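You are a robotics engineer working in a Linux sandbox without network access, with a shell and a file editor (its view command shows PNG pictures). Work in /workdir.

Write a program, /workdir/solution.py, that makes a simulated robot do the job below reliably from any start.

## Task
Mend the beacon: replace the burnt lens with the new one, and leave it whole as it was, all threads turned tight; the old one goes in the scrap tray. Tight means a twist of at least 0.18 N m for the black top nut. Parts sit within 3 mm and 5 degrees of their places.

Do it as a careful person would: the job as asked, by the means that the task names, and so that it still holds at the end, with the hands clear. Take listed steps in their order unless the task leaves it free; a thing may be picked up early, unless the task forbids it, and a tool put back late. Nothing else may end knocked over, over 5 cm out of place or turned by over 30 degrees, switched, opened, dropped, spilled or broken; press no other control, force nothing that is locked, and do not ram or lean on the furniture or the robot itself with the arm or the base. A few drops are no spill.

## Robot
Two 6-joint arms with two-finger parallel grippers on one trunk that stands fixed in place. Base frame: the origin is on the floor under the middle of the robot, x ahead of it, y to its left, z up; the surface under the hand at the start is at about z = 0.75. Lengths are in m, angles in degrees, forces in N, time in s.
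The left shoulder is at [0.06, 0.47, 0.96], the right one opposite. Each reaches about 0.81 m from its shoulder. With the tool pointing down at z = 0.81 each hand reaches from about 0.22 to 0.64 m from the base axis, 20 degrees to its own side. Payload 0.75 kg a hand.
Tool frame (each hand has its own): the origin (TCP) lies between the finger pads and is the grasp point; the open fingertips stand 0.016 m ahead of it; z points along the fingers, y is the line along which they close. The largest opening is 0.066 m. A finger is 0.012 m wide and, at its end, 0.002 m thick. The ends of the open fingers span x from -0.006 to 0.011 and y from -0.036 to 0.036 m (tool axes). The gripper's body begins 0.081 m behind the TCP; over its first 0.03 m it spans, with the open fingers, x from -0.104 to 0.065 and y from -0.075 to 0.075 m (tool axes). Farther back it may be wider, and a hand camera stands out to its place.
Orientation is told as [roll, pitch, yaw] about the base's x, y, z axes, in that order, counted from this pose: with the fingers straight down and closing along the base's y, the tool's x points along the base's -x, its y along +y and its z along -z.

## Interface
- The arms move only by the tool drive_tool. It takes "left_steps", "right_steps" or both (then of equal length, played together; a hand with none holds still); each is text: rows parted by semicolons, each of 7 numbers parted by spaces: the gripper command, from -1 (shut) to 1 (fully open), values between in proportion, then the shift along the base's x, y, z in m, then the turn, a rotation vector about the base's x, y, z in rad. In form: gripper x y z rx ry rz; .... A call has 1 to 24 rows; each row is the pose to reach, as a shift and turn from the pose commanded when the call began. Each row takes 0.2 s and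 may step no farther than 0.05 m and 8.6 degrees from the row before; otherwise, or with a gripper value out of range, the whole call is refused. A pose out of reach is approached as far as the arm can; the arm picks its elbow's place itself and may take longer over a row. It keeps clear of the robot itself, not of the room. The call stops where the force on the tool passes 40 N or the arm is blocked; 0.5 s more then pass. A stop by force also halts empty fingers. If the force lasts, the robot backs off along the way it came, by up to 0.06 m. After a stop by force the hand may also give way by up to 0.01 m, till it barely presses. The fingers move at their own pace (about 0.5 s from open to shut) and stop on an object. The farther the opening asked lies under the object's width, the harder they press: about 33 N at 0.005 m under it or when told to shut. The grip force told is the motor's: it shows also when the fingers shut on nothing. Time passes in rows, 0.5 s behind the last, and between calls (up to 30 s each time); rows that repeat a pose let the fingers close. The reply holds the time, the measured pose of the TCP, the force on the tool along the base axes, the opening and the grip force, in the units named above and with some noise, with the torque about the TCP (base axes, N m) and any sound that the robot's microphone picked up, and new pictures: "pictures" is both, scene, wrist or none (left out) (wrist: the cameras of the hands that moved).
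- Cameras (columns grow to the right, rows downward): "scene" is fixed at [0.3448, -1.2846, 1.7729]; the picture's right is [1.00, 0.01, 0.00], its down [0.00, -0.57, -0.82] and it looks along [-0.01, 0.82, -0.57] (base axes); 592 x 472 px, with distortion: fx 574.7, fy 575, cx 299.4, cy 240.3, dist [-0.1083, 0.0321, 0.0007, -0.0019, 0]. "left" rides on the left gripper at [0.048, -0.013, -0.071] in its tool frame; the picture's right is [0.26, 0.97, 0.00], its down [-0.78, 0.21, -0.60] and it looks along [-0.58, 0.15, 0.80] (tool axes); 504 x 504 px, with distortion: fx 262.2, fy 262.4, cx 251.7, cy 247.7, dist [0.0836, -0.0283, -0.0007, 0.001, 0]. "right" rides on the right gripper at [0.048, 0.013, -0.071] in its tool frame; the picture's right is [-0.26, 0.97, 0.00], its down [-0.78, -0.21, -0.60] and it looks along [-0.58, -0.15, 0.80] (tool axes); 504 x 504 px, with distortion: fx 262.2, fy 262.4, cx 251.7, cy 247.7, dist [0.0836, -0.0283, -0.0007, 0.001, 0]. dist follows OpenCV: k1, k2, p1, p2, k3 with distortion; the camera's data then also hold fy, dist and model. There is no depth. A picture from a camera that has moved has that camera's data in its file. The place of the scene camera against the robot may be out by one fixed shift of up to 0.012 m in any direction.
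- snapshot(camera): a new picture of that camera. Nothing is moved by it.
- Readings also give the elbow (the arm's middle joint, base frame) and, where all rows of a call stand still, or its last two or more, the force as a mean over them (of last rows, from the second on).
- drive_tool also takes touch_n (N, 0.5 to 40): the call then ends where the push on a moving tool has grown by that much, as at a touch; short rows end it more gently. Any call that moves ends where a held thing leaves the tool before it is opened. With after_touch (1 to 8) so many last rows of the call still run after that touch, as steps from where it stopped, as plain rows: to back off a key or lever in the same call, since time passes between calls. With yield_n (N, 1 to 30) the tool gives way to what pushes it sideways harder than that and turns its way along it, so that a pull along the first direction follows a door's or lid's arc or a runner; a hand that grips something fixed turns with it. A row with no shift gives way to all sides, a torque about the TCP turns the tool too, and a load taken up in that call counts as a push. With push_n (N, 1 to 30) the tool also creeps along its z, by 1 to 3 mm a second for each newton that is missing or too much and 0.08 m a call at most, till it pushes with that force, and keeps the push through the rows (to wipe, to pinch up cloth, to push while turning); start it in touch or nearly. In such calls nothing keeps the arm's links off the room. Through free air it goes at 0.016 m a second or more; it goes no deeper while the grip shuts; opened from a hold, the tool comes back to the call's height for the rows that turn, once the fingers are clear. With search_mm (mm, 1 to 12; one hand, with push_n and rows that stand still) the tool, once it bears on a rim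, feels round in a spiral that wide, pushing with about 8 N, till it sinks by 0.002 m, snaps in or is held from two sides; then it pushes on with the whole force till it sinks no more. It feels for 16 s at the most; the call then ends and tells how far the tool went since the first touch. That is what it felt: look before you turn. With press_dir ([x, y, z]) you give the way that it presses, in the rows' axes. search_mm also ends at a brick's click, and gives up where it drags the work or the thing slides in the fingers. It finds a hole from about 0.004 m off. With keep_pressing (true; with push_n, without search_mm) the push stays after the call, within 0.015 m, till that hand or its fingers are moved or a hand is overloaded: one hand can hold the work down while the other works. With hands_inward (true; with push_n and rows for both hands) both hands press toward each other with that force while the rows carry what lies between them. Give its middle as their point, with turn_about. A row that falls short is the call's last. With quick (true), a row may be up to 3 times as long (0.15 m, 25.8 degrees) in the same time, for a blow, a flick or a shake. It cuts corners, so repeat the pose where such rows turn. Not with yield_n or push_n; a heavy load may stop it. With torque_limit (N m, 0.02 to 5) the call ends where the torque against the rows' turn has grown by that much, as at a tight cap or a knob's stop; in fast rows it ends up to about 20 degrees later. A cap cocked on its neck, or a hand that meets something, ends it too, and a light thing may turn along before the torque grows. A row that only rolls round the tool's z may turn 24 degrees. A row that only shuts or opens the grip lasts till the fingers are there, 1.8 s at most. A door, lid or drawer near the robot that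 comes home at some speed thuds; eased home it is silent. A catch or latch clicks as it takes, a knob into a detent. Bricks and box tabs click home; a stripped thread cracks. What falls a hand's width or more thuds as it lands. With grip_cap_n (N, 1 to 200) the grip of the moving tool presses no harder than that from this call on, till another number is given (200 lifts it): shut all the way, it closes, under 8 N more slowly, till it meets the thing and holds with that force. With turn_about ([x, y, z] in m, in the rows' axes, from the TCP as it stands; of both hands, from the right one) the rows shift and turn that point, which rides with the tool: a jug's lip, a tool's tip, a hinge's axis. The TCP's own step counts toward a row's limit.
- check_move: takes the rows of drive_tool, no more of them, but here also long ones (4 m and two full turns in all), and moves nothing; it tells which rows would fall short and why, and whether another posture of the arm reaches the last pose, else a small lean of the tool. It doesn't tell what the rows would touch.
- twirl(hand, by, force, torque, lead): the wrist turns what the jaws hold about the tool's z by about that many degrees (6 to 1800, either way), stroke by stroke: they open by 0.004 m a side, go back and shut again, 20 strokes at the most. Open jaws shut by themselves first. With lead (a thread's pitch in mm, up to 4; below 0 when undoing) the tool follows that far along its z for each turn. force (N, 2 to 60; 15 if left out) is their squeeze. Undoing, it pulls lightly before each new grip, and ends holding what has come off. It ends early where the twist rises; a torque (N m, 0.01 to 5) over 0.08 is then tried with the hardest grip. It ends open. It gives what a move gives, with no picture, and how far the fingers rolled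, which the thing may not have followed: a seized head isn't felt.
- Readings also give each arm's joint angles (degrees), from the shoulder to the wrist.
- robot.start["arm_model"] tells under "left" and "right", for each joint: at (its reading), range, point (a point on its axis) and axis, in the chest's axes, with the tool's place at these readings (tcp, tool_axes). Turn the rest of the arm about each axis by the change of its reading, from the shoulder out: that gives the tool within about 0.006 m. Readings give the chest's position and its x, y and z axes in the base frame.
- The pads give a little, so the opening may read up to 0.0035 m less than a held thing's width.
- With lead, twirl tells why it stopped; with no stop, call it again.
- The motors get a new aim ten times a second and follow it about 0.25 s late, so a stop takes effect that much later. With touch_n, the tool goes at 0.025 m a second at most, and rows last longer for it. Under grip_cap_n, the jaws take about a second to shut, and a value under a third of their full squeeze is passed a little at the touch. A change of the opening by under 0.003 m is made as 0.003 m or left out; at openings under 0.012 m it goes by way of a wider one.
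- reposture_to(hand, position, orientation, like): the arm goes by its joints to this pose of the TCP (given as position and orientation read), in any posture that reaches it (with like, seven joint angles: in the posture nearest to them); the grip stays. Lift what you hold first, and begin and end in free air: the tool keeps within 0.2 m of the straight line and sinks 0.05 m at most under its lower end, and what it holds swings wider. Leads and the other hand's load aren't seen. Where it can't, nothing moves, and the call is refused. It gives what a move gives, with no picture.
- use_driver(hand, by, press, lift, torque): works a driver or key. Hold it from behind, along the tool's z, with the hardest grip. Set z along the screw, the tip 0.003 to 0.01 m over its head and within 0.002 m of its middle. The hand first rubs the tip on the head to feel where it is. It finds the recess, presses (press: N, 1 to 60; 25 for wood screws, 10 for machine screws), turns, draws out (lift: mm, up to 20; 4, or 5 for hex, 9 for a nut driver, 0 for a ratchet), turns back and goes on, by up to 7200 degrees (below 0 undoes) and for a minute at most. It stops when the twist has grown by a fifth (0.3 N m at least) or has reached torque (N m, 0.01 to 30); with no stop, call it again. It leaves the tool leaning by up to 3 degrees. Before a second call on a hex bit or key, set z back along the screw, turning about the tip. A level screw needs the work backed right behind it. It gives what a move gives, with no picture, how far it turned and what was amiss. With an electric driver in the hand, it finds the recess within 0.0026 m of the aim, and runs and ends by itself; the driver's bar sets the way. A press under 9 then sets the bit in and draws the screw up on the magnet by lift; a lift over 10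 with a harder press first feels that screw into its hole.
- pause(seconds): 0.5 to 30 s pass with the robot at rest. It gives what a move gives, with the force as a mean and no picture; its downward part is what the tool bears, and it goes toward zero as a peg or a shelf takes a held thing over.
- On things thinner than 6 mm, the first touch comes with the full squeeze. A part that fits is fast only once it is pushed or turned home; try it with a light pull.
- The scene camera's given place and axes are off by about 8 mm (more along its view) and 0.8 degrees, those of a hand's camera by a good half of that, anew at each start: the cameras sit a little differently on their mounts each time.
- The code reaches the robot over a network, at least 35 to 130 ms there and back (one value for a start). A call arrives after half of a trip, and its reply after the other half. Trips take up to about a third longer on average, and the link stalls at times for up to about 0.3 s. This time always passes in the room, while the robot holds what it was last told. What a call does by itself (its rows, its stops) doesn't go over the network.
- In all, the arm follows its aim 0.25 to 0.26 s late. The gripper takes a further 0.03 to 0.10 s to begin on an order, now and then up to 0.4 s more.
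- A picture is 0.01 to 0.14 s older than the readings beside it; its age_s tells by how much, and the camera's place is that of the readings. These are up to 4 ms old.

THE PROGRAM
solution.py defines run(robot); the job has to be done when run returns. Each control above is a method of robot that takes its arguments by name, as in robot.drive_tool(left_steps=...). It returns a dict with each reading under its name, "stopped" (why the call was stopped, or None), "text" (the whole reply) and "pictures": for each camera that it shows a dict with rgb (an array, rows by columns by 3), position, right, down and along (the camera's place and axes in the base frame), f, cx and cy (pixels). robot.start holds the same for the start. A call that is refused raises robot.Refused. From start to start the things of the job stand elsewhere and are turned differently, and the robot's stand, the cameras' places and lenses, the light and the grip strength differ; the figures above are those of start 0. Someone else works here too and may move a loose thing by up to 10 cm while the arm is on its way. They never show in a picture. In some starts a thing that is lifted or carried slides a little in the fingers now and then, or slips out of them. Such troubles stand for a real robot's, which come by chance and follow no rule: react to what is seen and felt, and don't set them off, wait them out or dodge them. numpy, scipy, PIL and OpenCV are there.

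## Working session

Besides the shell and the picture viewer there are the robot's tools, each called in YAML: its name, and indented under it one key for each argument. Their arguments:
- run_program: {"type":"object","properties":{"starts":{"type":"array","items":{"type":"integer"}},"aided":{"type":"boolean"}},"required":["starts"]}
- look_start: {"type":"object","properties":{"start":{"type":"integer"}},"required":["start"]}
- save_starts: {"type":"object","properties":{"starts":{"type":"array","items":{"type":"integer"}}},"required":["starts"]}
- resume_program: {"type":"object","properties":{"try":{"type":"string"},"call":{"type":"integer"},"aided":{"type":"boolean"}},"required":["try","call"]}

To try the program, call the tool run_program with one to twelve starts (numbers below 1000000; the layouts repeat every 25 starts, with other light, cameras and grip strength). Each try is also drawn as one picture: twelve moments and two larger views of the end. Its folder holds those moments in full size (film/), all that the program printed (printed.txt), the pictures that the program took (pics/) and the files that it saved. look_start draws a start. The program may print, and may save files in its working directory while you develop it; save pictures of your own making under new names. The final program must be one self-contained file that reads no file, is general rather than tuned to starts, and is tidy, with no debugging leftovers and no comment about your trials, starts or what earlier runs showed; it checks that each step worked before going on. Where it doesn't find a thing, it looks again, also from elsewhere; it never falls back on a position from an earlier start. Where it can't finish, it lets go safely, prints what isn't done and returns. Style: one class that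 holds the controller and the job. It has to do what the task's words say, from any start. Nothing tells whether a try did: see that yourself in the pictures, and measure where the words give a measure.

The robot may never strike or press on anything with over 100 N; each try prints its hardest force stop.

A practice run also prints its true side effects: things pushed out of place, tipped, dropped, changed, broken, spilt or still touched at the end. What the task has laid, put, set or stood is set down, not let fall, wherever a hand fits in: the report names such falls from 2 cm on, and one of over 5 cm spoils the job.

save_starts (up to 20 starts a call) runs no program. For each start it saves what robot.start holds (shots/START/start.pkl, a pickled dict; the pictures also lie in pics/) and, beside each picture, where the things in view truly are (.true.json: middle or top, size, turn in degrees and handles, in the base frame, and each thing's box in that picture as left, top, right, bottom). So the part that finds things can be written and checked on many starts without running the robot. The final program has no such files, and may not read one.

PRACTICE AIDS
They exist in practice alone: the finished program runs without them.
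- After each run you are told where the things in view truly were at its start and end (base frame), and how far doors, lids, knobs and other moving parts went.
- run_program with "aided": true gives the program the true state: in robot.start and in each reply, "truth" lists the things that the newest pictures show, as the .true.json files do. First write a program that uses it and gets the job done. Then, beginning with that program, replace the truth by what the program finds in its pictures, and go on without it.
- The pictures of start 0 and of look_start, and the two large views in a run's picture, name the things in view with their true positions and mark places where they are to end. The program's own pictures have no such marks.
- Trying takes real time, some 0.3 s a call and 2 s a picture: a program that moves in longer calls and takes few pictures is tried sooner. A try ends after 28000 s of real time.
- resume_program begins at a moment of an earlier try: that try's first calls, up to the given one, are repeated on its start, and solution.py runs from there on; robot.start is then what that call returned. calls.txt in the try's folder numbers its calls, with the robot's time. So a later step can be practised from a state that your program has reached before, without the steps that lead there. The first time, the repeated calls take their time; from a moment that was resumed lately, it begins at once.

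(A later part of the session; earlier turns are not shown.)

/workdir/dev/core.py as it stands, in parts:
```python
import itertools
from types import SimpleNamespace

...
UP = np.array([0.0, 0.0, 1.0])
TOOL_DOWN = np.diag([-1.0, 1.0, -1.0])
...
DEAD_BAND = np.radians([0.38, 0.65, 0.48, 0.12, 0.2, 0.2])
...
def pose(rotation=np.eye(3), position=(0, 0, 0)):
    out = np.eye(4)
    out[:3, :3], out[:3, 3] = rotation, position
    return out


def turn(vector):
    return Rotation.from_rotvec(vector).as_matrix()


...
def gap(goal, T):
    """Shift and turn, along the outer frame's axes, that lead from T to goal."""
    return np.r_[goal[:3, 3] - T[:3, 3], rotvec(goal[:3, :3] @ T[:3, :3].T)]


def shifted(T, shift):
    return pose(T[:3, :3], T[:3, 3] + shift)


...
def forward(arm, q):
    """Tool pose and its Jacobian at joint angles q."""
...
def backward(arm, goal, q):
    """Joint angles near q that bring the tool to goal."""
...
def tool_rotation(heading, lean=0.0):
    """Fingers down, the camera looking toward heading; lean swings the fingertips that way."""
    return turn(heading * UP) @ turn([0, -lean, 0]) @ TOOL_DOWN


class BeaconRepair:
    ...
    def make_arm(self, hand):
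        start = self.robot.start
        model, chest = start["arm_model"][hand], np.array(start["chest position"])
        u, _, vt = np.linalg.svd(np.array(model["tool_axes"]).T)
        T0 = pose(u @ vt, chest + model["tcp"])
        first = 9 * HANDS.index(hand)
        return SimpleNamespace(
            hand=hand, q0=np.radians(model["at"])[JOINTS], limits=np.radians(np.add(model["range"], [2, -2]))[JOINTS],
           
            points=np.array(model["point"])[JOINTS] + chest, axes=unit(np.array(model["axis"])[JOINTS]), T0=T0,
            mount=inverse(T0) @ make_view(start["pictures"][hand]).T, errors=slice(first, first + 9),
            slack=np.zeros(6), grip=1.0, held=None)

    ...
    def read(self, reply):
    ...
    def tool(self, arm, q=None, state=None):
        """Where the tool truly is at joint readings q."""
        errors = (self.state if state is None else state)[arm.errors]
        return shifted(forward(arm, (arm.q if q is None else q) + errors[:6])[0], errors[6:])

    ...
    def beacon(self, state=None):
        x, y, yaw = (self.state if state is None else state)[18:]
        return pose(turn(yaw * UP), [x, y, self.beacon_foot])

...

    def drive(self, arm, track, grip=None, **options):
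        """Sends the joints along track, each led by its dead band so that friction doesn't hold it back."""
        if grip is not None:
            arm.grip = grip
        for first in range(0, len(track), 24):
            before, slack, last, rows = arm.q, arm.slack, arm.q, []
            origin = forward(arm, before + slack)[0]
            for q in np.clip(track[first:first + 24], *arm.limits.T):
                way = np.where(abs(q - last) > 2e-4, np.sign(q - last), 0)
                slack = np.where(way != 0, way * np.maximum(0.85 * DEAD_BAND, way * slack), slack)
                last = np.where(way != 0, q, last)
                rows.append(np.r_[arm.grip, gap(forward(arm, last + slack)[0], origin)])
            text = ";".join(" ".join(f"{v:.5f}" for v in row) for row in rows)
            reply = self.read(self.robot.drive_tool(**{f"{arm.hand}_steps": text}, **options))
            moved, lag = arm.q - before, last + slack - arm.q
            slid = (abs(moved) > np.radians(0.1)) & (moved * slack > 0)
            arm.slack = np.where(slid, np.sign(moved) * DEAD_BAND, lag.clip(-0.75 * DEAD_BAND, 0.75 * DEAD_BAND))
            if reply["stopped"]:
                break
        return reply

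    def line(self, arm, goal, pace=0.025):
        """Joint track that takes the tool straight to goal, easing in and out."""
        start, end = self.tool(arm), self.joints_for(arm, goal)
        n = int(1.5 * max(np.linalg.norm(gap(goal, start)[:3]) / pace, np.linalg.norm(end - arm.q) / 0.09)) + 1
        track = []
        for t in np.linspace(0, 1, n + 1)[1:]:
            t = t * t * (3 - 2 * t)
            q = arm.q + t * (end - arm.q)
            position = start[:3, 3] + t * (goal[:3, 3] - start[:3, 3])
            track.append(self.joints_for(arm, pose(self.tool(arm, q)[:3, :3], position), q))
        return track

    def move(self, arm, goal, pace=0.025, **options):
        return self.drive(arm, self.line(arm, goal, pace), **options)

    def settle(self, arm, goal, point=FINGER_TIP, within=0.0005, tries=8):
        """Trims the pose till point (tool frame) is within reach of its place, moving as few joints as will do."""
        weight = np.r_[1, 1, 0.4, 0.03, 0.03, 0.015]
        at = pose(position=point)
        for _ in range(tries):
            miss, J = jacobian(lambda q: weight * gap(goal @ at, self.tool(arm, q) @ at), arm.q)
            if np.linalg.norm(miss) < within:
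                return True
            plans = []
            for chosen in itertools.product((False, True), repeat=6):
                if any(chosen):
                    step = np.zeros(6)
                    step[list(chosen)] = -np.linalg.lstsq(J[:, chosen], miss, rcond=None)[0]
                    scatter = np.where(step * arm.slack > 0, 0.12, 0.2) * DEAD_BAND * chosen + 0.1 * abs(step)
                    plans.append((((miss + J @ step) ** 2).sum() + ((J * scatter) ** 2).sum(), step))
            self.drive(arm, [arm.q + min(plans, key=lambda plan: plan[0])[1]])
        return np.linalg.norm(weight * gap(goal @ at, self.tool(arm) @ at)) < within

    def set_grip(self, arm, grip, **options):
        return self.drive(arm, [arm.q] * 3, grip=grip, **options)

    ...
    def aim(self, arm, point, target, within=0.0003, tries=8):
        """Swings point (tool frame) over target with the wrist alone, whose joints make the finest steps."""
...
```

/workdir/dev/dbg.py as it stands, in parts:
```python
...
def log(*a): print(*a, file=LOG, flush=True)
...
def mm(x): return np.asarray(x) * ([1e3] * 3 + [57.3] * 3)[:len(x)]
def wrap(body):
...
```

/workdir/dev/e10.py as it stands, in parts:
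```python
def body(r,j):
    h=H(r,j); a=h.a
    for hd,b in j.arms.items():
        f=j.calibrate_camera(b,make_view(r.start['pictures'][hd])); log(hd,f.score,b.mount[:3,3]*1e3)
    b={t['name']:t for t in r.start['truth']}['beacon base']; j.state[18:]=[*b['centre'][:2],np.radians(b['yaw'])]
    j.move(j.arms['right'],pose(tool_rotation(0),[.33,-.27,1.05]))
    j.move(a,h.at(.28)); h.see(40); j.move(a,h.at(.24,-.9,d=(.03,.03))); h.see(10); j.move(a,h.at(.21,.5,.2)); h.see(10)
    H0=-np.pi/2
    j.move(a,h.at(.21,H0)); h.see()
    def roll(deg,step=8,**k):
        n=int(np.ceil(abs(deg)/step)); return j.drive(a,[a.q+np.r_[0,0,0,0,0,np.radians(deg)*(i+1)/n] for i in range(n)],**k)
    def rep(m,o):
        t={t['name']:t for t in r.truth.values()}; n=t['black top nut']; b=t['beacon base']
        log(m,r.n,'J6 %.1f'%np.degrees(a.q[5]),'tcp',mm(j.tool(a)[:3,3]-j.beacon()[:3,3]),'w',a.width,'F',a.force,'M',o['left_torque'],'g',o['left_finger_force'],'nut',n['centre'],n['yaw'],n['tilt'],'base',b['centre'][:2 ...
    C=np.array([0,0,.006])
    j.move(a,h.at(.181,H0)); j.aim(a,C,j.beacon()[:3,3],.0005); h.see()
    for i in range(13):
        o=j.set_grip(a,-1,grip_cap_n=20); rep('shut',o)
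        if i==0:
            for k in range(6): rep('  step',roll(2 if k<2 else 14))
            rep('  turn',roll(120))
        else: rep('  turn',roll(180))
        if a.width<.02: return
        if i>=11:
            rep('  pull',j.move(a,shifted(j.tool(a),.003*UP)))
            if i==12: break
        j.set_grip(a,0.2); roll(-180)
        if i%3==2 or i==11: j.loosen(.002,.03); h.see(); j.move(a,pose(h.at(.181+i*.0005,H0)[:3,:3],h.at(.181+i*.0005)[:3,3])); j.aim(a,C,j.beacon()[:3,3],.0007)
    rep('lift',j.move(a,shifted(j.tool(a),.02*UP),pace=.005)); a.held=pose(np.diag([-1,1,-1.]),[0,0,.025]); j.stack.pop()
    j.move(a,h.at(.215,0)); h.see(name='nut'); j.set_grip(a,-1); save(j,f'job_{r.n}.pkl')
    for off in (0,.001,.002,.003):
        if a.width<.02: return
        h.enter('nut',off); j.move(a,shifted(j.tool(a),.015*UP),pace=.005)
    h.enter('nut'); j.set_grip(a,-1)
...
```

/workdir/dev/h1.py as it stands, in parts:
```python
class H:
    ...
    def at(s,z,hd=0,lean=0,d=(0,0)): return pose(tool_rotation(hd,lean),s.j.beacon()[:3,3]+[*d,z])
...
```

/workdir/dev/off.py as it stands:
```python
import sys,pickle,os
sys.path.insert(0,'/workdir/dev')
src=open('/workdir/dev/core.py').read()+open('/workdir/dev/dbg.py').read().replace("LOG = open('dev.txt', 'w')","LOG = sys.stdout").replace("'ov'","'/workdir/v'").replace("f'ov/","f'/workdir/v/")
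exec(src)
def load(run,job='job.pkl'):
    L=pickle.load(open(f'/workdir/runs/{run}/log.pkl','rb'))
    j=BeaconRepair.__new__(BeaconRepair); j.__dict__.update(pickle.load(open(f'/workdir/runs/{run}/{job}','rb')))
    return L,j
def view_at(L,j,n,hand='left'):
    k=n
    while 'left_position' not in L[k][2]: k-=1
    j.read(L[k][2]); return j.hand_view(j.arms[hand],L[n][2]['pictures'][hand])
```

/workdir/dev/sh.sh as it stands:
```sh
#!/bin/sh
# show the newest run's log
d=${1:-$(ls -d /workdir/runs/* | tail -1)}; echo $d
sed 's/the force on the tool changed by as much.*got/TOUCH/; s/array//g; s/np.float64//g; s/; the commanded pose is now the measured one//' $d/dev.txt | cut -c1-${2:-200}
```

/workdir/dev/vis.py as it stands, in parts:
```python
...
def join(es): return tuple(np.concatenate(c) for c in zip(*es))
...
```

```bash
cd /workdir && python - <<'E'
exec(open('/workdir/dev/off.py').read())
for s in range(0,25):
    d=pickle.load(open(f'shots/{s}/start.pkl','rb')); print(s,d['left_position'],d['left_orientation'],d['right_position'],d['right_orientation'])
L,j=load('015_start2'); a=j.arms['left']; h='left'
cmd=pose(TOOL_DOWN,a.T0[:3,3]+[0,0,.003]); qc=a.q0; j.read(L[0][2])
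print(np.degrees(backward(a,cmd,a.q)-a.q))
for i,(n,k,o) in enumerate(L[:27]):
    if n=='drive_tool' and h+'_steps' in k:
        r=np.array(k[h+'_steps'].split(';')[-1].split(),float)
        cmd=pose(turn(r[4:])@cmd[:3,:3],cmd[:3,3]+r[1:4]); q0=a.q; j.read(o); q=backward(a,cmd,a.q)
        print(i,'cmd',np.degrees(q-qc),'moved',np.degrees(a.q-q0),'lag',np.degrees(q-a.q)); qc=q
E
```

```text
0 [0.323, 0.1454, 1.0263] [0.9, 0.7, -0.2] [0.3188, -0.1528, 1.0268] [-0.8, 0.8, 0.3]
1 [0.335, 0.1131, 1.0257] [1.0, 0.9, -0.2] [0.3164, -0.1572, 1.0267] [-0.9, 0.7, 0.2]
2 [0.3063, 0.2863, 1.1542] [0.7, 0.9, -0.1] [0.2879, -0.0083, 1.0634] [-1.3, 0.6, 0.5]
3 [0.3666, 0.2009, 1.0269] [0.7, 0.9, -0.2] [0.3269, -0.1335, 1.0265] [-0.9, 0.8, 0.3]
4 [0.3113, 0.168, 1.0558] [0.8, 0.8, -0.2] [0.3374, -0.1024, 1.0256] [-1.0, 0.8, 0.3]
5 [0.2726, 0.0989, 1.0838] [1.1, 0.6, -0.2] [0.3247, -0.1384, 1.0267] [-0.8, 0.8, 0.3]
6 [0.3508, 0.0327, 1.0238] [1.2, 0.9, 0.3] [0.3849, -0.2581, 1.0642] [-0.7, 1.0, 0.2]
7 [0.3442, 0.0806, 1.0249] [1.1, 0.7, -0.3] [0.2975, -0.1927, 1.1054] [-0.9, 0.7, 0.1]
8 [0.2886, 0.0079, 1.0246] [1.2, 0.6, -0.3] [0.3192, -0.2706, 1.1058] [-0.6, 0.9, 0.1]
9 [0.3164, 0.2741, 1.142] [0.6, 0.8, -0.1] [0.2864, -0.0316, 1.0776] [-1.1, 0.6, 0.5]
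10 [0.3291, 0.2593, 1.0793] [0.8, 0.9, -0.1] [0.2864, -0.0297, 1.0636] [-1.1, 0.7, 0.4]
11 [0.3118, 0.2805, 1.1338] [0.7, 0.8, 0.0] [0.2869, 0.0129, 1.0243] [-1.2, 0.6, 0.5]
12 [0.3227, 0.2663, 1.0699] [0.6, 0.9, -0.1] [0.287, 0.0028, 1.0243] [-1.2, 0.6, 0.5]
13 [0.3221, 0.147, 1.0555] [0.9, 0.8, -0.1] [0.3375, -0.1003, 1.0259] [-0.9, 0.9, 0.3]
14 [0.3133, 0.2783, 1.1447] [0.7, 0.8, -0.2] [0.2871, 0.0074, 1.0247] [-1.2, 0.6, 0.5]
15 [0.3138, 0.4332, 1.1165] [0.2, 1.0, 0.0] [0.3949, -0.4705, 1.0345] [-0.1, 1.0, -0.3]
16 [0.3373, 0.1056, 1.0257] [1.0, 0.8, -0.2] [0.3558, -0.2193, 1.0271] [-0.8, 0.9, 0.2]
17 [0.3439, 0.0772, 1.025] [1.0, 0.8, -0.3] [0.3153, -0.1592, 1.0568] [-0.8, 0.6, 0.2]
18 [0.3507, 0.2286, 1.0785] [0.7, 0.8, -0.2] [0.2785, -0.0768, 1.0829] [-0.9, 0.6, 0.4]
19 [0.2761, 0.2222, 1.1559] [0.8, 0.7, -0.2] [0.3453, -0.0698, 1.0251] [-1.0, 0.8, 0.4]
20 [0.3286, 0.1319, 1.026] [1.0, 0.7, -0.2] [0.2611, -0.125, 1.0965] [-1.1, 0.6, 0.3]
21 [0.3138, 0.1649, 1.1064] [0.9, 0.7, -0.2] [0.3388, -0.0975, 1.0253] [-1.1, 0.8, 0.3]
22 [0.3923, 0.2898, 1.0519] [0.7, 1.0, 0.1] [0.2796, -0.0703, 1.0704] [-1.0, 0.6, 0.4]
23 [0.3439, 0.239, 1.0721] [0.8, 0.8, -0.1] [0.2758, -0.0855, 1.088] [-1.1, 0.7, 0.3]
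24 [0.2841, 0.2115, 1.1435] [0.7, 0.7, -0.1] [0.3509, -0.0247, 1.0243] [-1.1, 0.8, 0.5]
[-0.03 -0.56 -0.02  0.03 -0.56  0.08]
3 cmd [ 21.99  21.59  -3.65  -0.23 -20.27  21.90] moved [ 21.64  21.92  -2.91  -0.20 -19.60  21.65] lag [ 0.32 -0.31 -0.78 -0.02 -0.65  0.28]
5 cmd [ -8.95  -1.86   7.98   5.47  -5.12 -60.17] moved [ -8.25  -0.94   7.16   5.31  -5.30 -59.43] lag [-0.38 -1.23  0.03  0.14 -0.47 -0.45]
7 cmd [ 11.75   3.83   2.62 -13.54  -4.02  88.33] moved [ 10.92   2.61   2.71 -13.01  -4.11  87.06] lag [ 0.45 -0.02 -0.06 -0.39 -0.38  0.81]
8 cmd [ 0.48 -0.55  1.11 -0.23 -1.88  7.96] moved [ 0.53  0.02  1.14 -0.29 -1.78  7.99] lag [ 0.40 -0.59 -0.08 -0.33 -0.47  0.78]
10 cmd [ -5.04   0.12  -3.16  10.18   2.47 -89.00] moved [ -4.27   0.07  -2.26   9.76   2.29 -87.77] lag [-0.37 -0.54 -0.99  0.08 -0.29 -0.44]
11 cmd [ -1.20  -0.29   1.08   2.83  -1.94 -39.34] moved [ -1.08   0.01   0.68   2.51  -2.07 -39.14] lag [-0.49 -0.84 -0.60  0.40 -0.16 -0.64]
13 cmd [ 0.81  2.07  4.40 -0.56 -4.80  0.40] moved [ 0.04  1.51  3.19 -0.26 -3.82 -0.25] lag [ 0.28 -0.27  0.62  0.09 -1.13  0.01]
15 cmd [ 0.00  0.00 -0.00 -0.00  0.00  0.00] moved [ 0.17  0.01  0.40 -0.27 -0.35  0.23] lag [ 0.10 -0.28  0.22  0.36 -0.78 -0.22]
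16 cmd [ 0.03 -0.01  0.01 -0.06 -0.02  2.04] moved [ 0.01  0.00 -0.01 -0.01  0.01  1.31] lag [ 0.12 -0.29  0.24  0.32 -0.80  0.51]
17 cmd [ 0.03 -0.01  0.01 -0.06 -0.02  2.04] moved [ 0.01 -0.04  0.05  0.01 -0.06  2.41] lag [ 0.14 -0.27  0.20  0.25 -0.76  0.14]
18 cmd [ 0.18 -0.02  0.02 -0.40 -0.04 14.29] moved [ 0.06  0.02 -0.02 -0.13  0.02 14.13] lag [ 0.25 -0.31  0.23 -0.02 -0.82  0.29]
19 cmd [ 0.18  0.01 -0.03 -0.40  0.03 14.29] moved [ 0.25 -0.10  0.17 -0.49 -0.25 14.60] lag [ 0.18 -0.20  0.03  0.07 -0.54 -0.01]
20 cmd [ 0.17 -0.00 -0.01 -0.38 -0.00 14.28] moved [-0.01 -0.01  0.02  0.03 -0.03 13.70] lag [ 0.36 -0.19  0.01 -0.34 -0.51  0.57]
21 cmd [ 0.15  0.06 -0.10 -0.34  0.13 14.25] moved [ 0.27  0.01 -0.01 -0.56  0.03 14.42] lag [ 0.24 -0.14 -0.08 -0.12 -0.41  0.39]
22 cmd [  0.52   1.28  -1.94  -1.19   2.63 120.85] moved [  0.55   1.16  -1.77  -1.23   2.17 120.47] lag [ 0.20 -0.03 -0.25 -0.08  0.05  0.77]
23 cmd [-0.00 -0.00 -0.00  0.00  0.00 -0.00] moved [ 0.04  0.22  0.08 -0.00  0.52  0.36] lag [ 0.16 -0.25 -0.33 -0.08 -0.47  0.41]
24 cmd [   0.03    2.42   -3.58   -0.08    4.82 -180.31] moved [  -0.02    2.32   -2.95   -0.33    4.61 -179.50] lag [ 0.21 -0.14 -0.96  0.18 -0.26 -0.40]
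25 cmd [-0.00  0.00 -0.00  0.00  0.00 -0.00] moved [-0.16  0.10 -0.23 -0.18  0.16 -0.22] lag [ 0.37 -0.24 -0.73  0.35 -0.43 -0.18]
26 cmd [  0.38   2.88  -4.18  -0.84   5.49 180.86] moved [  0.88   2.76  -4.19  -0.53   4.77 180.15] lag [-0.13 -0.12 -0.72  0.05  0.29  0.53]
```

```bash
cd /workdir && python - <<'E'
s=open('dev/core.py').read()
i=s.index('    def drive(self'); k=s.index('    def line(self')
s=s[:i]+'''    def anchor(self, arm):
        """Commands the pose that the arm is in, so that the commanded pose is known exactly."""
        arm.command = forward(arm, arm.q + arm.sag)[0]
        angles = Rotation.from_matrix(arm.command[:3, :3] @ TOOL_DOWN).as_euler("xyz", degrees=True)
        self.read(self.robot.reposture_to(hand=arm.hand, position=arm.command[:3, 3].tolist(),
                                          orientation=angles.tolist(), like=np.insert(np.degrees(arm.q), 2, 0).tolist()))

    def drive(self, arm, track, grip=None, **options):
        """Sends the joints along track, each led by its sag and dead band so that friction doesn't hold it back."""
        if grip is not None:
            arm.grip = grip
        for first in range(0, len(track), 24):
            before = last = arm.q
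            slack, aims = backward(arm, arm.command, before) - before - arm.sag, [arm.command]
            for q in np.clip(track[first:first + 24], *arm.limits.T):
                way = np.where(abs(q - last) > 2e-4, np.sign(q - last), 0)
                slack = np.where(way != 0, way * np.clip(way * slack, 0.9 * DEAD_BAND, 1.3 * DEAD_BAND), slack)
                last = np.where(way != 0, q, last)
                aims.append(forward(arm, last + slack + arm.sag)[0])
            text = ";".join(" ".join(f"{v:.6f}" for v in (arm.grip, *gap(aim, arm.command))) for aim in aims[1:])
            reply = self.read(self.robot.drive_tool(**{f"{arm.hand}_steps": text}, **options))
            if reply["stopped"] or "push_n" in options:
                arm.command = self.command_after_stop(arm, aims, reply["text"], "push_n" in options)
                break
            arm.command = aims[-1]
            lag, moved = last + slack + arm.sag - arm.q, arm.q - before
            slid = (abs(moved) > np.radians(0.1)) & (moved * slack > 0)
            arm.sag = np.where(slid, 0.35 * arm.sag + 0.65 * (lag - np.sign(moved) * DEAD_BAND), arm.sag)
            arm.sag = arm.sag.clip(lag - 1.3 * DEAD_BAND, lag + 1.3 * DEAD_BAND)
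        return reply

    def command_after_stop(self, arm, aims, text, pushed):
        now = forward(arm, arm.q)[0]
        if "now the measured one" in text:
            return now
        passed = [pose(turn(t * gap(b, a)[3:]) @ a[:3, :3], a[:3, 3] + t * gap(b, a)[:3])
                  for a, b in zip(aims, aims[1:]) for t in np.linspace(0, 1, 9)]
        nearest = min(passed, key=lambda T: np.linalg.norm(gap(T, now) * [1, 1, 1, 0.05, 0.05, 0.05]))
        return shifted(nearest, pushed * nearest[:3, 2] * (nearest[:3, 2] @ gap(now, nearest)[:3]))

'''+s[k:]
i=s.index('    def settle(self'); k=s.index('    def set_grip(self')
s=s[:i]+s[k:]
s=s.replace("slack=np.zeros(6), grip=1.0","sag=np.radians([0, -0.6, -0.3, 0, -0.45, 0]), command=None, grip=1.0").replace("import itertools\n","")
open('dev/core.py','w').write(s)
s=open('dev/e10.py').read()
s=s.replace("    b={t['name']","    for b in j.arms.values(): log(mm(forward(b,b.q)[0][:3,3])); j.anchor(b); log(mm(forward(b,b.q)[0][:3,3]),np.degrees(backward(b,b.command,b.q)-b.q))\n    b={t['name']")
s=s.replace("j.set_grip(a,0.2); roll(-180)","j.set_grip(a,0.2); roll(-180); log('     back',mm(j.tool(a)[:3,3]-j.beacon()[:3,3]),np.degrees(a.sag))\n        if np.linalg.norm(j.tool(a)[:2,3]-j.beacon()[:2,3])>.004: return")
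s=s.replace("for k in range(6): rep('  step',roll(2 if k<2 else 14))\n            rep('  turn',roll(120))","rep('  turn',roll(180))")
open('dev/e10.py','w').write(s)
E
cat dev/core.py dev/dbg.py dev/h1.py dev/e10.py > solution.py
```

```text
(no output)
```

run_program:
  starts: [2]
  aided: true

```text
start 2: the program ran to its end; ended at 301 s after 133 calls; force stops 0; side effects: col nut is still touched; picture: runs/016_start2/film.png
truly, at the start (base frame, m): beacon base middle [0.29, 0.099, 0.833], turned -65.0 degrees; green lens middle [0.29, 0.099, 0.802], turned -65.0 degrees; new lens middle [0.272, 0.286, 0.766], turned -74.0 degrees; red lens middle [0.29, 0.099, 0.866], turned -65.0 degrees; white sounder middle [0.29, 0.099, 0.894], turned -65.0 degrees; black top nut middle [0.29, 0.099, 0.917], turned -65.0 degrees; burnt lens middle [0.29, 0.099, 0.834], turned -65.0 degrees; col scrap top [0.257, -0.097, 0.754], turned -90.0 degrees; scrap tray middle [0.257, -0.097, 0.764], turned -90.0 degrees; hard drive middle [0.492, -0.035, 0.76], turned -89.0 degrees; hard drive middle [0.493, -0.166, 0.76], turned -91.0 degrees; patch lead middle [0.503, 0.159, 0.753]; right patch plug middle [0.568, 0.06, 0.757], turned -90.0 degrees; steel parts dish middle [0.49, 0.335, 0.771], turned -90.0 degrees
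truly, at the end (base frame, m): beacon base middle [0.289, 0.099, 0.833], turned -65.0 degrees; green lens middle [0.289, 0.1, 0.802], turned -65.0 degrees; new lens middle [0.272, 0.286, 0.766], turned -74.0 degrees; red lens middle [0.289, 0.1, 0.866], turned -65.0 degrees; white sounder middle [0.289, 0.1, 0.894], turned -65.0 degrees; black top nut middle [0.289, 0.099, 0.923], turned 13.0 degrees; burnt lens middle [0.289, 0.1, 0.834], turned -65.0 degrees; col scrap top [0.257, -0.097, 0.754], turned -90.0 degrees; scrap tray middle [0.257, -0.097, 0.764], turned -90.0 degrees; patch lead middle [0.503, 0.159, 0.753]; hard drive middle [0.492, -0.035, 0.76], turned -89.0 degrees; right patch plug middle [0.568, 0.06, 0.757], turned -90.0 degrees; left patch plug middle [0.568, 0.16, 0.757], turned -90.0 degrees; hard drive middle [0.492, -0.295, 0.76], turned -89.0 degrees; hard drive middle [0.493, -0.166, 0.76], turned -91.0 degrees; steel parts dish middle [0.49, 0.335, 0.771], turned -90.0 degrees
truly, parts that move: dock clone button slides from 0 (shut) to 2 (open) mm: -0 at the start, -0 to -0 on the way, -0 at the end; label print button slides from 0 (shut) to 2 (open) mm: -0 at the start, -0 to -0 on the way, -0 at the end; dock test button slides from 0 (shut) to 2 (open) mm: -0 at the start, -0 to -0 on the way, -0 at the end
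```

```bash
cd /workdir && dev/sh.sh | grep -v '^right\|^chest'
```

```text
/workdir/runs/016_start2
left 1.0 [ 47.34 -16.45 -70.87]
[  306.30   286.29  1154.21]
   #1 reposture_to {'hand': 'left', 'position': [0.3063644042621893, 0.2862474613299277, 1.1589026986105933], 'orientation': [-0.10241455349507742, -0.18006268534622033, -0.1028327183698245], 'like': 
[  306.41   286.50  1154.22] [ 0.04 -0.59 -0.31  0.01 -0.45 -0.06]
[ 287.66   -8.30 1063.43]
   #2 reposture_to {'hand': 'right', 'position': [0.28803687603003303, -0.007531349458038305, 1.0702300565786589], 'orientation': [-0.062204724144227085, 0.07863888094458173, 0.5097385731958133], 'lik
[ 288.26   -7.11 1060.93] [ 0.00 -0.79 -0.46  0.00 -0.10  0.00]
   6  score 0.95 [ 0.00  0.01 -0.00  0.01 -0.00 -0.00] 
   8  score 0.93 [-0.09  0.11  0.41  0.01 -0.02  0.02] 
   11  score 0.95 [-0.21  0.07 -0.14 -0.04  0.02  0.08] 
   14  score 0.94 [ 0.00  0.38 -0.10  0.06  0.08  0.10] 
   16  score 0.89 [-0.06  0.43 -0.06 -0.03  0.02  0.06] 
shut 17 J6 -32.9 tcp [ -0.32   1.10 178.39] w 0.0263 F [ 0.80 -0.40  3.20] M [0.05, 0.12, -0.04] g 18.4 nut [0.29, 0.099, 0.917] -65.0 0 base [0.29, 0.099] -65.0
  turn 18 J6 146.5 tcp [ -0.62  -0.79 178.83] w 0.0263 F [ 2.80 -2.40  0.80] M [0.12, 0.24, -0.09] g 18.1 nut [0.289, 0.099, 0.917] 114.0 0 base [0.289, 0.099] -65.0
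     back [ -2.24   1.14 176.10] [-0.18 -1.18 -0.74  0.14  0.22 -0.19]
shut 21 J6 -33.1 tcp [ -0.35   1.59 176.12] w 0.026 F [ 1.00 -0.20  4.30] M [0.05, 0.16, 0.03] g 19.1 nut [0.29, 0.099, 0.917] 115.0 0 base [0.29, 0.099] -65.0
  turn 22 J6 146.3 tcp [ -0.93  -0.17 176.84] w 0.026 F [ 3.50 -3.70  1.00] M [0.04, 0.16, -0.09] g 19.4 nut [0.289, 0.1, 0.918] -66.0 0 base [0.289, 0.099] -65.0
     back [ -2.51   1.75 176.18] [-0.21 -1.18 -0.78  0.11  0.05 -0.35]
shut 25 J6 -33.1 tcp [ -0.33   2.39 176.42] w 0.026 F [ 0.60  0.80  2.20] M [0.07, 0.1, 0.01] g 19.5 nut [0.289, 0.099, 0.918] -66.0 0 base [0.289, 0.099] -65.0
  turn 26 J6 146.5 tcp [ -0.95  -1.17 176.94] w 0.0258 F [ 3.60 -4.10  2.60] M [0.05, 0.15, -0.06] g 20.0 nut [0.289, 0.1, 0.919] 113.0 0 base [0.289, 0.099] -65.0
     back [ -3.63   1.37 175.83] [-0.28 -1.18 -0.74  0.05  0.00 -0.35]
   29  score 0.94 [ 0.02  0.10 -1.10  0.09  0.04  0.04] 
shut 37 J6 -33.6 tcp [ -0.00   0.73 186.81] w 0.0263 F [-2.10  0.10 -1.10] M [-0.19, -0.12, 0.03] g 18.9 nut [0.289, 0.099, 0.918] 113.0 0 base [0.289, 0.099] -65.0
  turn 38 J6 146.3 tcp [   0.30    0.76  187.19] w 0.0263 F [-1.00 -0.60  0.00] M [-0.13, -0.19, -0.05] g 18.8 nut [0.289, 0.099, 0.919] -68.0 0 base [0.289, 0.099] -65.0
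     back [   0.55    0.55  189.39] [ 0.10 -0.78 -0.25 -0.11 -0.50 -0.26]
shut 41 J6 -33.4 tcp [   0.35    0.53  189.58] w 0.0263 F [ 0.50  1.50 -0.50] M [0.08, -0.14, 0.07] g 19.7 nut [0.289, 0.099, 0.919] -68.0 0 base [0.289, 0.099] -65.0
  turn 42 J6 146.2 tcp [   0.25    0.44  189.88] w 0.026 F [-2.30  1.30 -0.70] M [-0.01, -0.11, -0.04] g 19.0 nut [0.289, 0.099, 0.919] 111.0 0 base [0.289, 0.099] -65.0
     back [  1.66  -0.21 190.47] [ 0.10 -0.78 -0.25  0.00 -0.27 -0.26]
shut 45 J6 -33.6 tcp [  0.53  -0.68 190.29] w 0.026 F [-1.30  0.60 -0.20] M [-0.02, -0.2, 0.07] g 18.7 nut [0.29, 0.099, 0.919] 111.0 0 base [0.29, 0.099] -65.0
  turn 46 J6 146.3 tcp [   0.57    1.01  190.83] w 0.0258 F [-1.40  1.10  0.10] M [-0.03, -0.17, -0.01] g 18.2 nut [0.29, 0.098, 0.92] -69.0 0 base [0.29, 0.098] -65.0
     back [  1.35  -0.50 191.35] [ 0.10 -0.54 -0.25 -0.02 -0.43 -0.23]
   49  score 0.84 [ 0.12 -0.08 -1.94 -0.03 -0.04  0.03] 
shut 51 J6 -32.9 tcp [ -0.50  -0.18 178.06] w 0.0258 F [ 0.20  1.10  0.10] M [-0.07, -0.08, -0.01] g 19.3 nut [0.289, 0.099, 0.92] -69.0 0 base [0.289, 0.099] -65.0
  turn 52 J6 146.5 tcp [ -0.55   0.72 178.57] w 0.0258 F [ 0.40  1.90  4.80] M [-0.02, 0.12, -0.07] g 19.5 nut [0.289, 0.099, 0.92] 110.0 0 base [0.289, 0.099] -65.0
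     back [ -1.30   0.16 175.80] [ 0.02 -1.22 -0.69 -0.05 -0.33 -0.06]
shut 55 J6 -33.1 tcp [ -0.12  -0.04 175.94] w 0.0246 F [ 1.10  0.10 -0.10] M [-0.09, 0.03, 0.02] g 18.5 nut [0.289, 0.099, 0.92] 110.0 0 base [0.289, 0.099] -65.0
  turn 56 J6 146.8 tcp [ -0.21   0.50 176.20] w 0.0246 F [ 1.70  0.40  4.20] M [0.04, 0.16, -0.1] g 18.1 nut [0.289, 0.099, 0.921] -71.0 0 base [0.289, 0.099] -65.0
     back [ -1.71   0.46 174.99] [ 0.02 -1.22 -0.78 -0.01 -0.13  0.07]
shut 59 J6 -33.2 tcp [ -0.70   0.56 174.82] w 0.0241 F [ 0.90 -1.00  0.20] M [0.08, 0.11, -0.02] g 18.6 nut [0.289, 0.099, 0.921] -71.0 0 base [0.289, 0.099] -65.0
  turn 60 J6 146.6 tcp [ -0.60   0.36 175.02] w 0.0241 F [ 1.80 -0.80  1.70] M [0.05, 0.21, -0.08] g 18.3 nut [0.289, 0.099, 0.921] 108.0 0 base [0.289, 0.099] -64.0
     back [ -2.30   0.36 174.57] [ 0.02 -1.22 -0.78 -0.11 -0.19 -0.24]
   63  score 0.72 [-0.01  0.05 -3.26  0.07  0.21  0.01] 
shut 70 J6 -33.1 tcp [   0.42    1.82  190.28] w 0.0258 F [ 0.30 -0.90  0.30] M [0.11, 0.11, 0.01] g 19.5 nut [0.289, 0.099, 0.921] 108.0 0 base [0.29, 0.099] -64.0
  turn 71 J6 146.6 tcp [  0.19  -0.62 191.08] w 0.0258 F [ 2.00 -3.00  0.20] M [0.0, 0.03, -0.04] g 19.8 nut [0.289, 0.1, 0.922] -73.0 0 base [0.289, 0.099] -64.0
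     back [  0.50  -0.41 192.00] [ 0.22 -0.99 -0.07 -0.18 -0.11  0.06]
shut 74 J6 -33.5 tcp [  0.31  -0.43 192.12] w 0.0258 F [ 0.70 -1.90  0.00] M [-0.03, -0.02, 0.01] g 19.2 nut [0.29, 0.099, 0.922] -72.0 0 base [0.29, 0.099] -64.0
  turn 75 J6 146.5 tcp [   0.44    1.20  192.60] w 0.0258 F [-1.60  0.90 -0.60] M [-0.1, -0.03, -0.05] g 19.3 nut [0.29, 0.099, 0.922] 107.0 0 base [0.29, 0.099] -64.0
     back [   0.94    1.29  193.34] [ 0.22 -0.99 -0.07 -0.06 -0.36 -0.16]
shut 78 J6 -33.1 tcp [   0.44    1.19  193.31] w 0.0258 F [-1.20  0.90  0.20] M [-0.02, -0.06, 0.03] g 19.5 nut [0.29, 0.099, 0.922] 107.0 0 base [0.29, 0.099] -64.0
  turn 79 J6 146.4 tcp [  0.43  -0.01 194.09] w 0.0258 F [ 0.80 -1.00  1.00] M [0.09, 0.16, -0.06] g 19.3 nut [0.29, 0.099, 0.923] -74.0 0 base [0.29, 0.099] -64.0
  pull 80 J6 146.8 tcp [ -0.24   1.07 194.41] w 0.0258 F [ 0.40 -1.50 -5.40] M [-0.14, -0.17, 0.0] g 18.9 nut [0.289, 0.1, 0.923] -74.0 0 base [0.289, 0.1] -64.0
     back [   0.31    1.25  198.17] [ 0.22 -0.77 -0.18 -0.16 -0.28 -0.22]
   83  score 0.70 [ 0.30 -0.01 -3.17  0.03 -0.13  0.06] 
shut 86 J6 -32.4 tcp [ -0.26   0.00 182.64] w 0.0258 F [ 0.10  0.10  3.80] M [-0.05, -0.12, 0.0] g 18.9 nut [0.29, 0.099, 0.923] -74.0 0 base [0.289, 0.099] -64.0
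  turn 87 J6 146.9 tcp [ -0.73   0.75 182.87] w 0.0258 F [-0.70  0.70  6.00] M [0.03, 0.12, -0.05] g 18.9 nut [0.289, 0.099, 0.923] 105.0 2 base [0.289, 0.099] -64.0
  pull 88 J6 147.1 tcp [ -0.79   0.48 185.24] w 0.0258 F [ 0.30  1.90 -1.10] M [-0.04, 0.01, 0.03] g 18.6 nut [0.289, 0.099, 0.926] 106.0 2 base [0.289, 0.099] -64.0
lift 89 J6 147.2 tcp [ -0.62   0.76 205.46] w 0.0258 F [-0.40 -0.20 -2.10] M [0.0, -0.05, 0.04] g 18.6 nut [0.289, 0.099, 0.946] 106.0 2 base [0.289, 0.099] -64.0
   92 ('held 0.97', ([-0.07,  0.32, 22.71]), ([ 0.87, -0.92])) score 0.97 [ 0.10  0.11  1.07  0.19  0.19 -0.04] [  0.95  -3.44 195.50]
hover 95 foot [ -0.93  -0.45 172.89] tilt [ 0.15  0.18] w 0.0258 F [-0.10 -0.90  0.40]
   96 ('held 0.94', ([-0.07,  0.45, 22.84]), ([ 0.83, -1.59])) score 0.95 [-0.11  0.11  1.37  0.17  0.17 -0.00] [ -1.00  -1.19 174.14]
aimed in 2 98 foot [  0.29  -0.51 171.33] tilt [-0.12 -0.61] w 0.0258 F [-0.40 -0.40  1.00]
   #99 drive_tool {'touch_n': 4} ["stopped in row 7 (left hand): TOUCH"]
down 99 foot [  0.79  -1.09 164.02] tilt [-0.20 -0.32] w 0.0258 F [-0.10 -0.10  2.60]
   #100 drive_tool {'push_n': 6, 'search_mm': 4} ['the left tool went since the first touch: [-0.0004, 0.0016, -0.0051]']
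searched 100 foot [  0.84  -0.11 158.85] tilt [ 0.01 -0.84] w 0.0258 F [-2.90  2.10  8.30]
   101 ('held 1.00', ([-0.05,  0.66, 21.96]), ([ 1.08, -2.20])) score 0.93 [ 0.01  0.05  1.43  0.10  0.03 -0.01] [  0.75  -0.08 161.22]
   T [('eacon base', [0.29, 0.099, 0.833], -64.0, 0), ('ck top nut', [0.29, 0.099, 0.923], 15.0, 0)]
hover 104 foot [   0.42    0.21  173.35] tilt [ 0.05  0.07] w 0.0258 F [ 0.30  1.20  1.20]
   105 ('held 0.97', ([-0.32,  0.77, 22.43]), ([ 1.36, -2.36])) score 0.97 [-0.22 -0.08  1.03 -0.05  0.30  0.12] [  1.22  -0.88 173.89]
aimed in 0 105 foot [  0.87  -0.29 172.87] tilt [-0.21 -0.11] w 0.0258 F [ 0.30  1.20  1.20]
   #106 drive_tool {'touch_n': 4} ["stopped in row 9 (left hand): TOUCH"]
down 106 foot [   0.73    0.08  159.69] tilt [-0.37 -0.01] w 0.0258 F [-1.20  0.50  0.60]
   107 ('held 0.97', ([-0.30,  0.72, 22.48]), ([ 1.25, -2.44])) score 0.95 [-0.23  0.02  1.46  0.04  0.31  0.07] [  1.24  -0.78 161.11]
   T [('eacon base', [0.289, 0.099, 0.833], -65.0, 0), ('ck top nut', [0.289, 0.099, 0.923], 13.0, 0)]
hover 110 foot [  2.14  -0.30 174.71] tilt [ 0.01  0.06] w 0.0258 F [ 0.50 -1.20  0.30]
   111 ('held 1.00', ([-0.11,  0.81, 22.38]), ([ 1.21, -2.80])) score 0.95 [-0.04  0.00  1.34  0.03  0.05  0.00] [  1.79  -0.23 176.20]
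aimed in 0 111 foot [  1.82  -0.10 174.87] tilt [ 0.04 -0.30] w 0.0258 F [ 0.50 -1.20  0.30]
   #112 drive_tool {'touch_n': 4} ["stopped in row 8 (left hand): TOUCH"]
down 112 foot [  0.44  -0.07 159.97] tilt [-0.00 -0.38] w 0.0258 F [-0.40 -0.50 -4.00]
   113 ('held 0.97', ([-0.34,  0.97, 22.68]), ([ 1.12, -3.14])) score 0.96 [-0.08  0.02  1.31  0.02  0.13  0.01] [  0.98  -0.07 161.00]
   T [('eacon base', [0.289, 0.099, 0.833], -65.0, 0), ('ck top nut', [0.289, 0.1, 0.923], 14.0, 0)]
hover 116 foot [  2.78  -0.84 174.47] tilt [-0.15  0.27] w 0.0258 F [ 0.50 -1.00  1.30]
   117 ('held 0.97', ([-0.36,  1.07, 22.73]), ([ 0.98, -3.42])) score 0.98 [-0.11 -0.02  1.03  0.02  0.12  0.03] [  2.54  -1.00 175.47]
aimed in 1 118 foot [   3.23    0.51  173.27] tilt [-0.11 -0.30] w 0.0258 F [ 0.80  0.40  0.90]
   #119 drive_tool {'touch_n': 4} ["stopped in row 8 (left hand): TOUCH"]
down 119 foot [   2.17    1.16  163.96] tilt [-0.08 -0.38] w 0.0258 F [-0.20  2.40 -0.50]
   120 ('held 0.97', ([-0.21,  0.99, 22.55]), ([ 1.08, -3.29])) score 0.96 [-0.09 -0.00  1.06  0.00  0.11  0.01] [   2.14    1.01  165.24]
   T [('eacon base', [0.289, 0.099, 0.833], -65.0, 0), ('ck top nut', [0.29, 0.101, 0.927], 14.0, 1)]
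hover 123 foot [  0.42  -1.10 174.32] tilt [-0.02  0.14] w 0.0258 F [ 0.30 -0.40  0.90]
   124 ('held 0.94', ([-0.18,  0.84, 22.47]), ([ 1.22, -2.80])) score 0.94 [-0.04 -0.05  0.69 -0.02  0.07  0.01] [  0.36  -1.57 175.12]
aimed in 5 129 foot [  0.30  -0.49 171.28] tilt [-0.23  0.23] w 0.0258 F [-0.30  0.80  0.30]
   #130 drive_tool {'touch_n': 4} ["stopped in row 7 (left hand): TOUCH"]
down 130 foot [ -0.10  -2.16 164.19] tilt [-0.11  0.53] w 0.0258 F [ 0.10 -0.80  1.20]
   #131 drive_tool {'push_n': 6, 'search_mm': 4} ['the left tool went since the first touch: [0.0007, 0.0018, -0.0048]']
searched 131 foot [  0.87  -0.45 159.17] tilt [ 0.32  0.15] w 0.0258 F [-5.20  0.10  7.00]
   132 ('held 1.00', ([-0.13,  0.73, 21.80]), ([ 1.60, -2.55])) score 0.94 [-0.05  0.08  1.35  0.10  0.07 -0.02] [  0.75  -0.53 161.23]
   T [('eacon base', [0.289, 0.099, 0.833], -65.0, 0), ('ck top nut', [0.289, 0.099, 0.923], 13.0, 0)]
calls 133
```

```bash
cd /workdir && python - <<'E'
s=open('dev/core.py').read()
s=s.replace("lag, moved = last + slack + arm.sag - arm.q, arm.q - before\n            slid = (abs(moved) > np.radians(0.1)) & (moved * slack > 0)","lag, moved = last + slack + arm.sag - arm.q, arm.q - before\n            slid = (abs(moved) > np.radians(0.1)) & (moved * slack > 0) & (moved * (last - before) > 0)")
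open('dev/core.py','w').write(s)
E
cat > dev/e11.py <<'E'
RESUME='/workdir/runs/016_start2/job.pkl'
def body(r,j):
    h=H(r,j); a=h.a
    def roll(deg,step=8,**k):
        n=int(np.ceil(abs(deg)/step)); return j.drive(a,[a.q+np.r_[0,0,0,0,0,np.radians(deg)*(i+1)/n] for i in range(n)],**k)
    def rep(m,o):
        t={t['name']:t for t in r.truth.values()}; n=t['black top nut']; b=t['beacon base']
        log(m,r.n,'J6 %.1f'%np.degrees(a.q[5]),'tcp',mm(j.tool(a)[:3,3]-j.beacon()[:3,3]),'w',a.width,'F',a.force,'M',o['left_torque'],'g',o['left_finger_force'],'nut',n['centre'],n['yaw'],n['tilt'],'base',b['centre'][:2],b['yaw'])
    C=np.array([0,0,.006])
    rep('first',roll(-88,push_n=3))
    for i in range(14):
        j.set_grip(a,0.2)
        j.move(a,shifted(j.tool(a),.003*UP)); roll(145-np.degrees(a.q[5]))
        j.move(a,pose(tool_rotation(np.pi/2),h.at(.185-i*.0005)[:3,3])); j.aim(a,C,j.beacon()[:3,3],.0007)
        if np.linalg.norm(j.tool(a)[:2,3]-j.beacon()[:2,3])>.004: return
        o=j.set_grip(a,-1,grip_cap_n=30); rep('shut',o)
        if a.width<.02: return
        if i<10: o=roll(-180,torque_limit=.2); rep('  turn',o)
        else:
            for k in range(6):
                o=roll(-30,step=5); rep('  step',o)
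                if o['left_torque'][2]>.33: j.set_grip(a,1); return
run=wrap(body)
E
cat dev/core.py dev/dbg.py dev/h1.py dev/e11.py > solution.py
```

```text
(no output)
```

resume_program:
  try: "016_start2"
  call: 133
  aided: true

```text
start 2: the program ran to its end; ended at 532 s after 121 calls; force stops 0; side effects: none; picture: runs/017_start2/film.png
truly, at the start (base frame, m): beacon base middle [0.29, 0.099, 0.833], turned -65.0 degrees; green lens middle [0.29, 0.099, 0.802], turned -65.0 degrees; new lens middle [0.272, 0.286, 0.766], turned -74.0 degrees; red lens middle [0.29, 0.099, 0.866], turned -65.0 degrees; white sounder middle [0.29, 0.099, 0.894], turned -65.0 degrees; black top nut middle [0.29, 0.099, 0.917], turned -65.0 degrees; burnt lens middle [0.29, 0.099, 0.834], turned -65.0 degrees; col scrap top [0.257, -0.097, 0.754], turned -90.0 degrees; scrap tray middle [0.257, -0.097, 0.764], turned -90.0 degrees; hard drive middle [0.492, -0.035, 0.76], turned -89.0 degrees; hard drive middle [0.493, -0.166, 0.76], turned -91.0 degrees; patch lead middle [0.503, 0.159, 0.753]; right patch plug middle [0.568, 0.06, 0.757], turned -90.0 degrees; steel parts dish middle [0.49, 0.335, 0.771], turned -90.0 degrees
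truly, at the end (base frame, m): beacon base middle [0.289, 0.099, 0.833], turned -68.0 degrees; green lens middle [0.29, 0.1, 0.802], turned -68.0 degrees; new lens middle [0.272, 0.286, 0.766], turned -74.0 degrees; red lens middle [0.29, 0.099, 0.866], turned -68.0 degrees; white sounder middle [0.29, 0.099, 0.894], turned -68.0 degrees; black top nut middle [0.289, 0.099, 0.917], turned 16.0 degrees; burnt lens middle [0.29, 0.1, 0.834], turned -68.0 degrees; col scrap top [0.257, -0.097, 0.754], turned -90.0 degrees; scrap tray middle [0.257, -0.097, 0.764], turned -90.0 degrees; patch lead middle [0.503, 0.159, 0.753]; hard drive middle [0.492, -0.035, 0.76], turned -89.0 degrees; right patch plug middle [0.568, 0.06, 0.757], turned -90.0 degrees; left patch plug middle [0.568, 0.16, 0.757], turned -90.0 degrees; hard drive middle [0.492, -0.295, 0.76], turned -89.0 degrees; steel parts dish middle [0.49, 0.335, 0.771], turned -90.0 degrees; hard drive middle [0.493, -0.166, 0.76], turned -91.0 degrees
truly, parts that move: dock clone button slides from 0 (shut) to 2 (open) mm: -0 at the start, -0 to -0 on the way, -0 at the end; label print button slides from 0 (shut) to 2 (open) mm: -0 at the start, -0 to -0 on the way, -0 at the end; dock test button slides from 0 (shut) to 2 (open) mm: -0 at the start, -0 to -0 on the way, -0 at the end
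```

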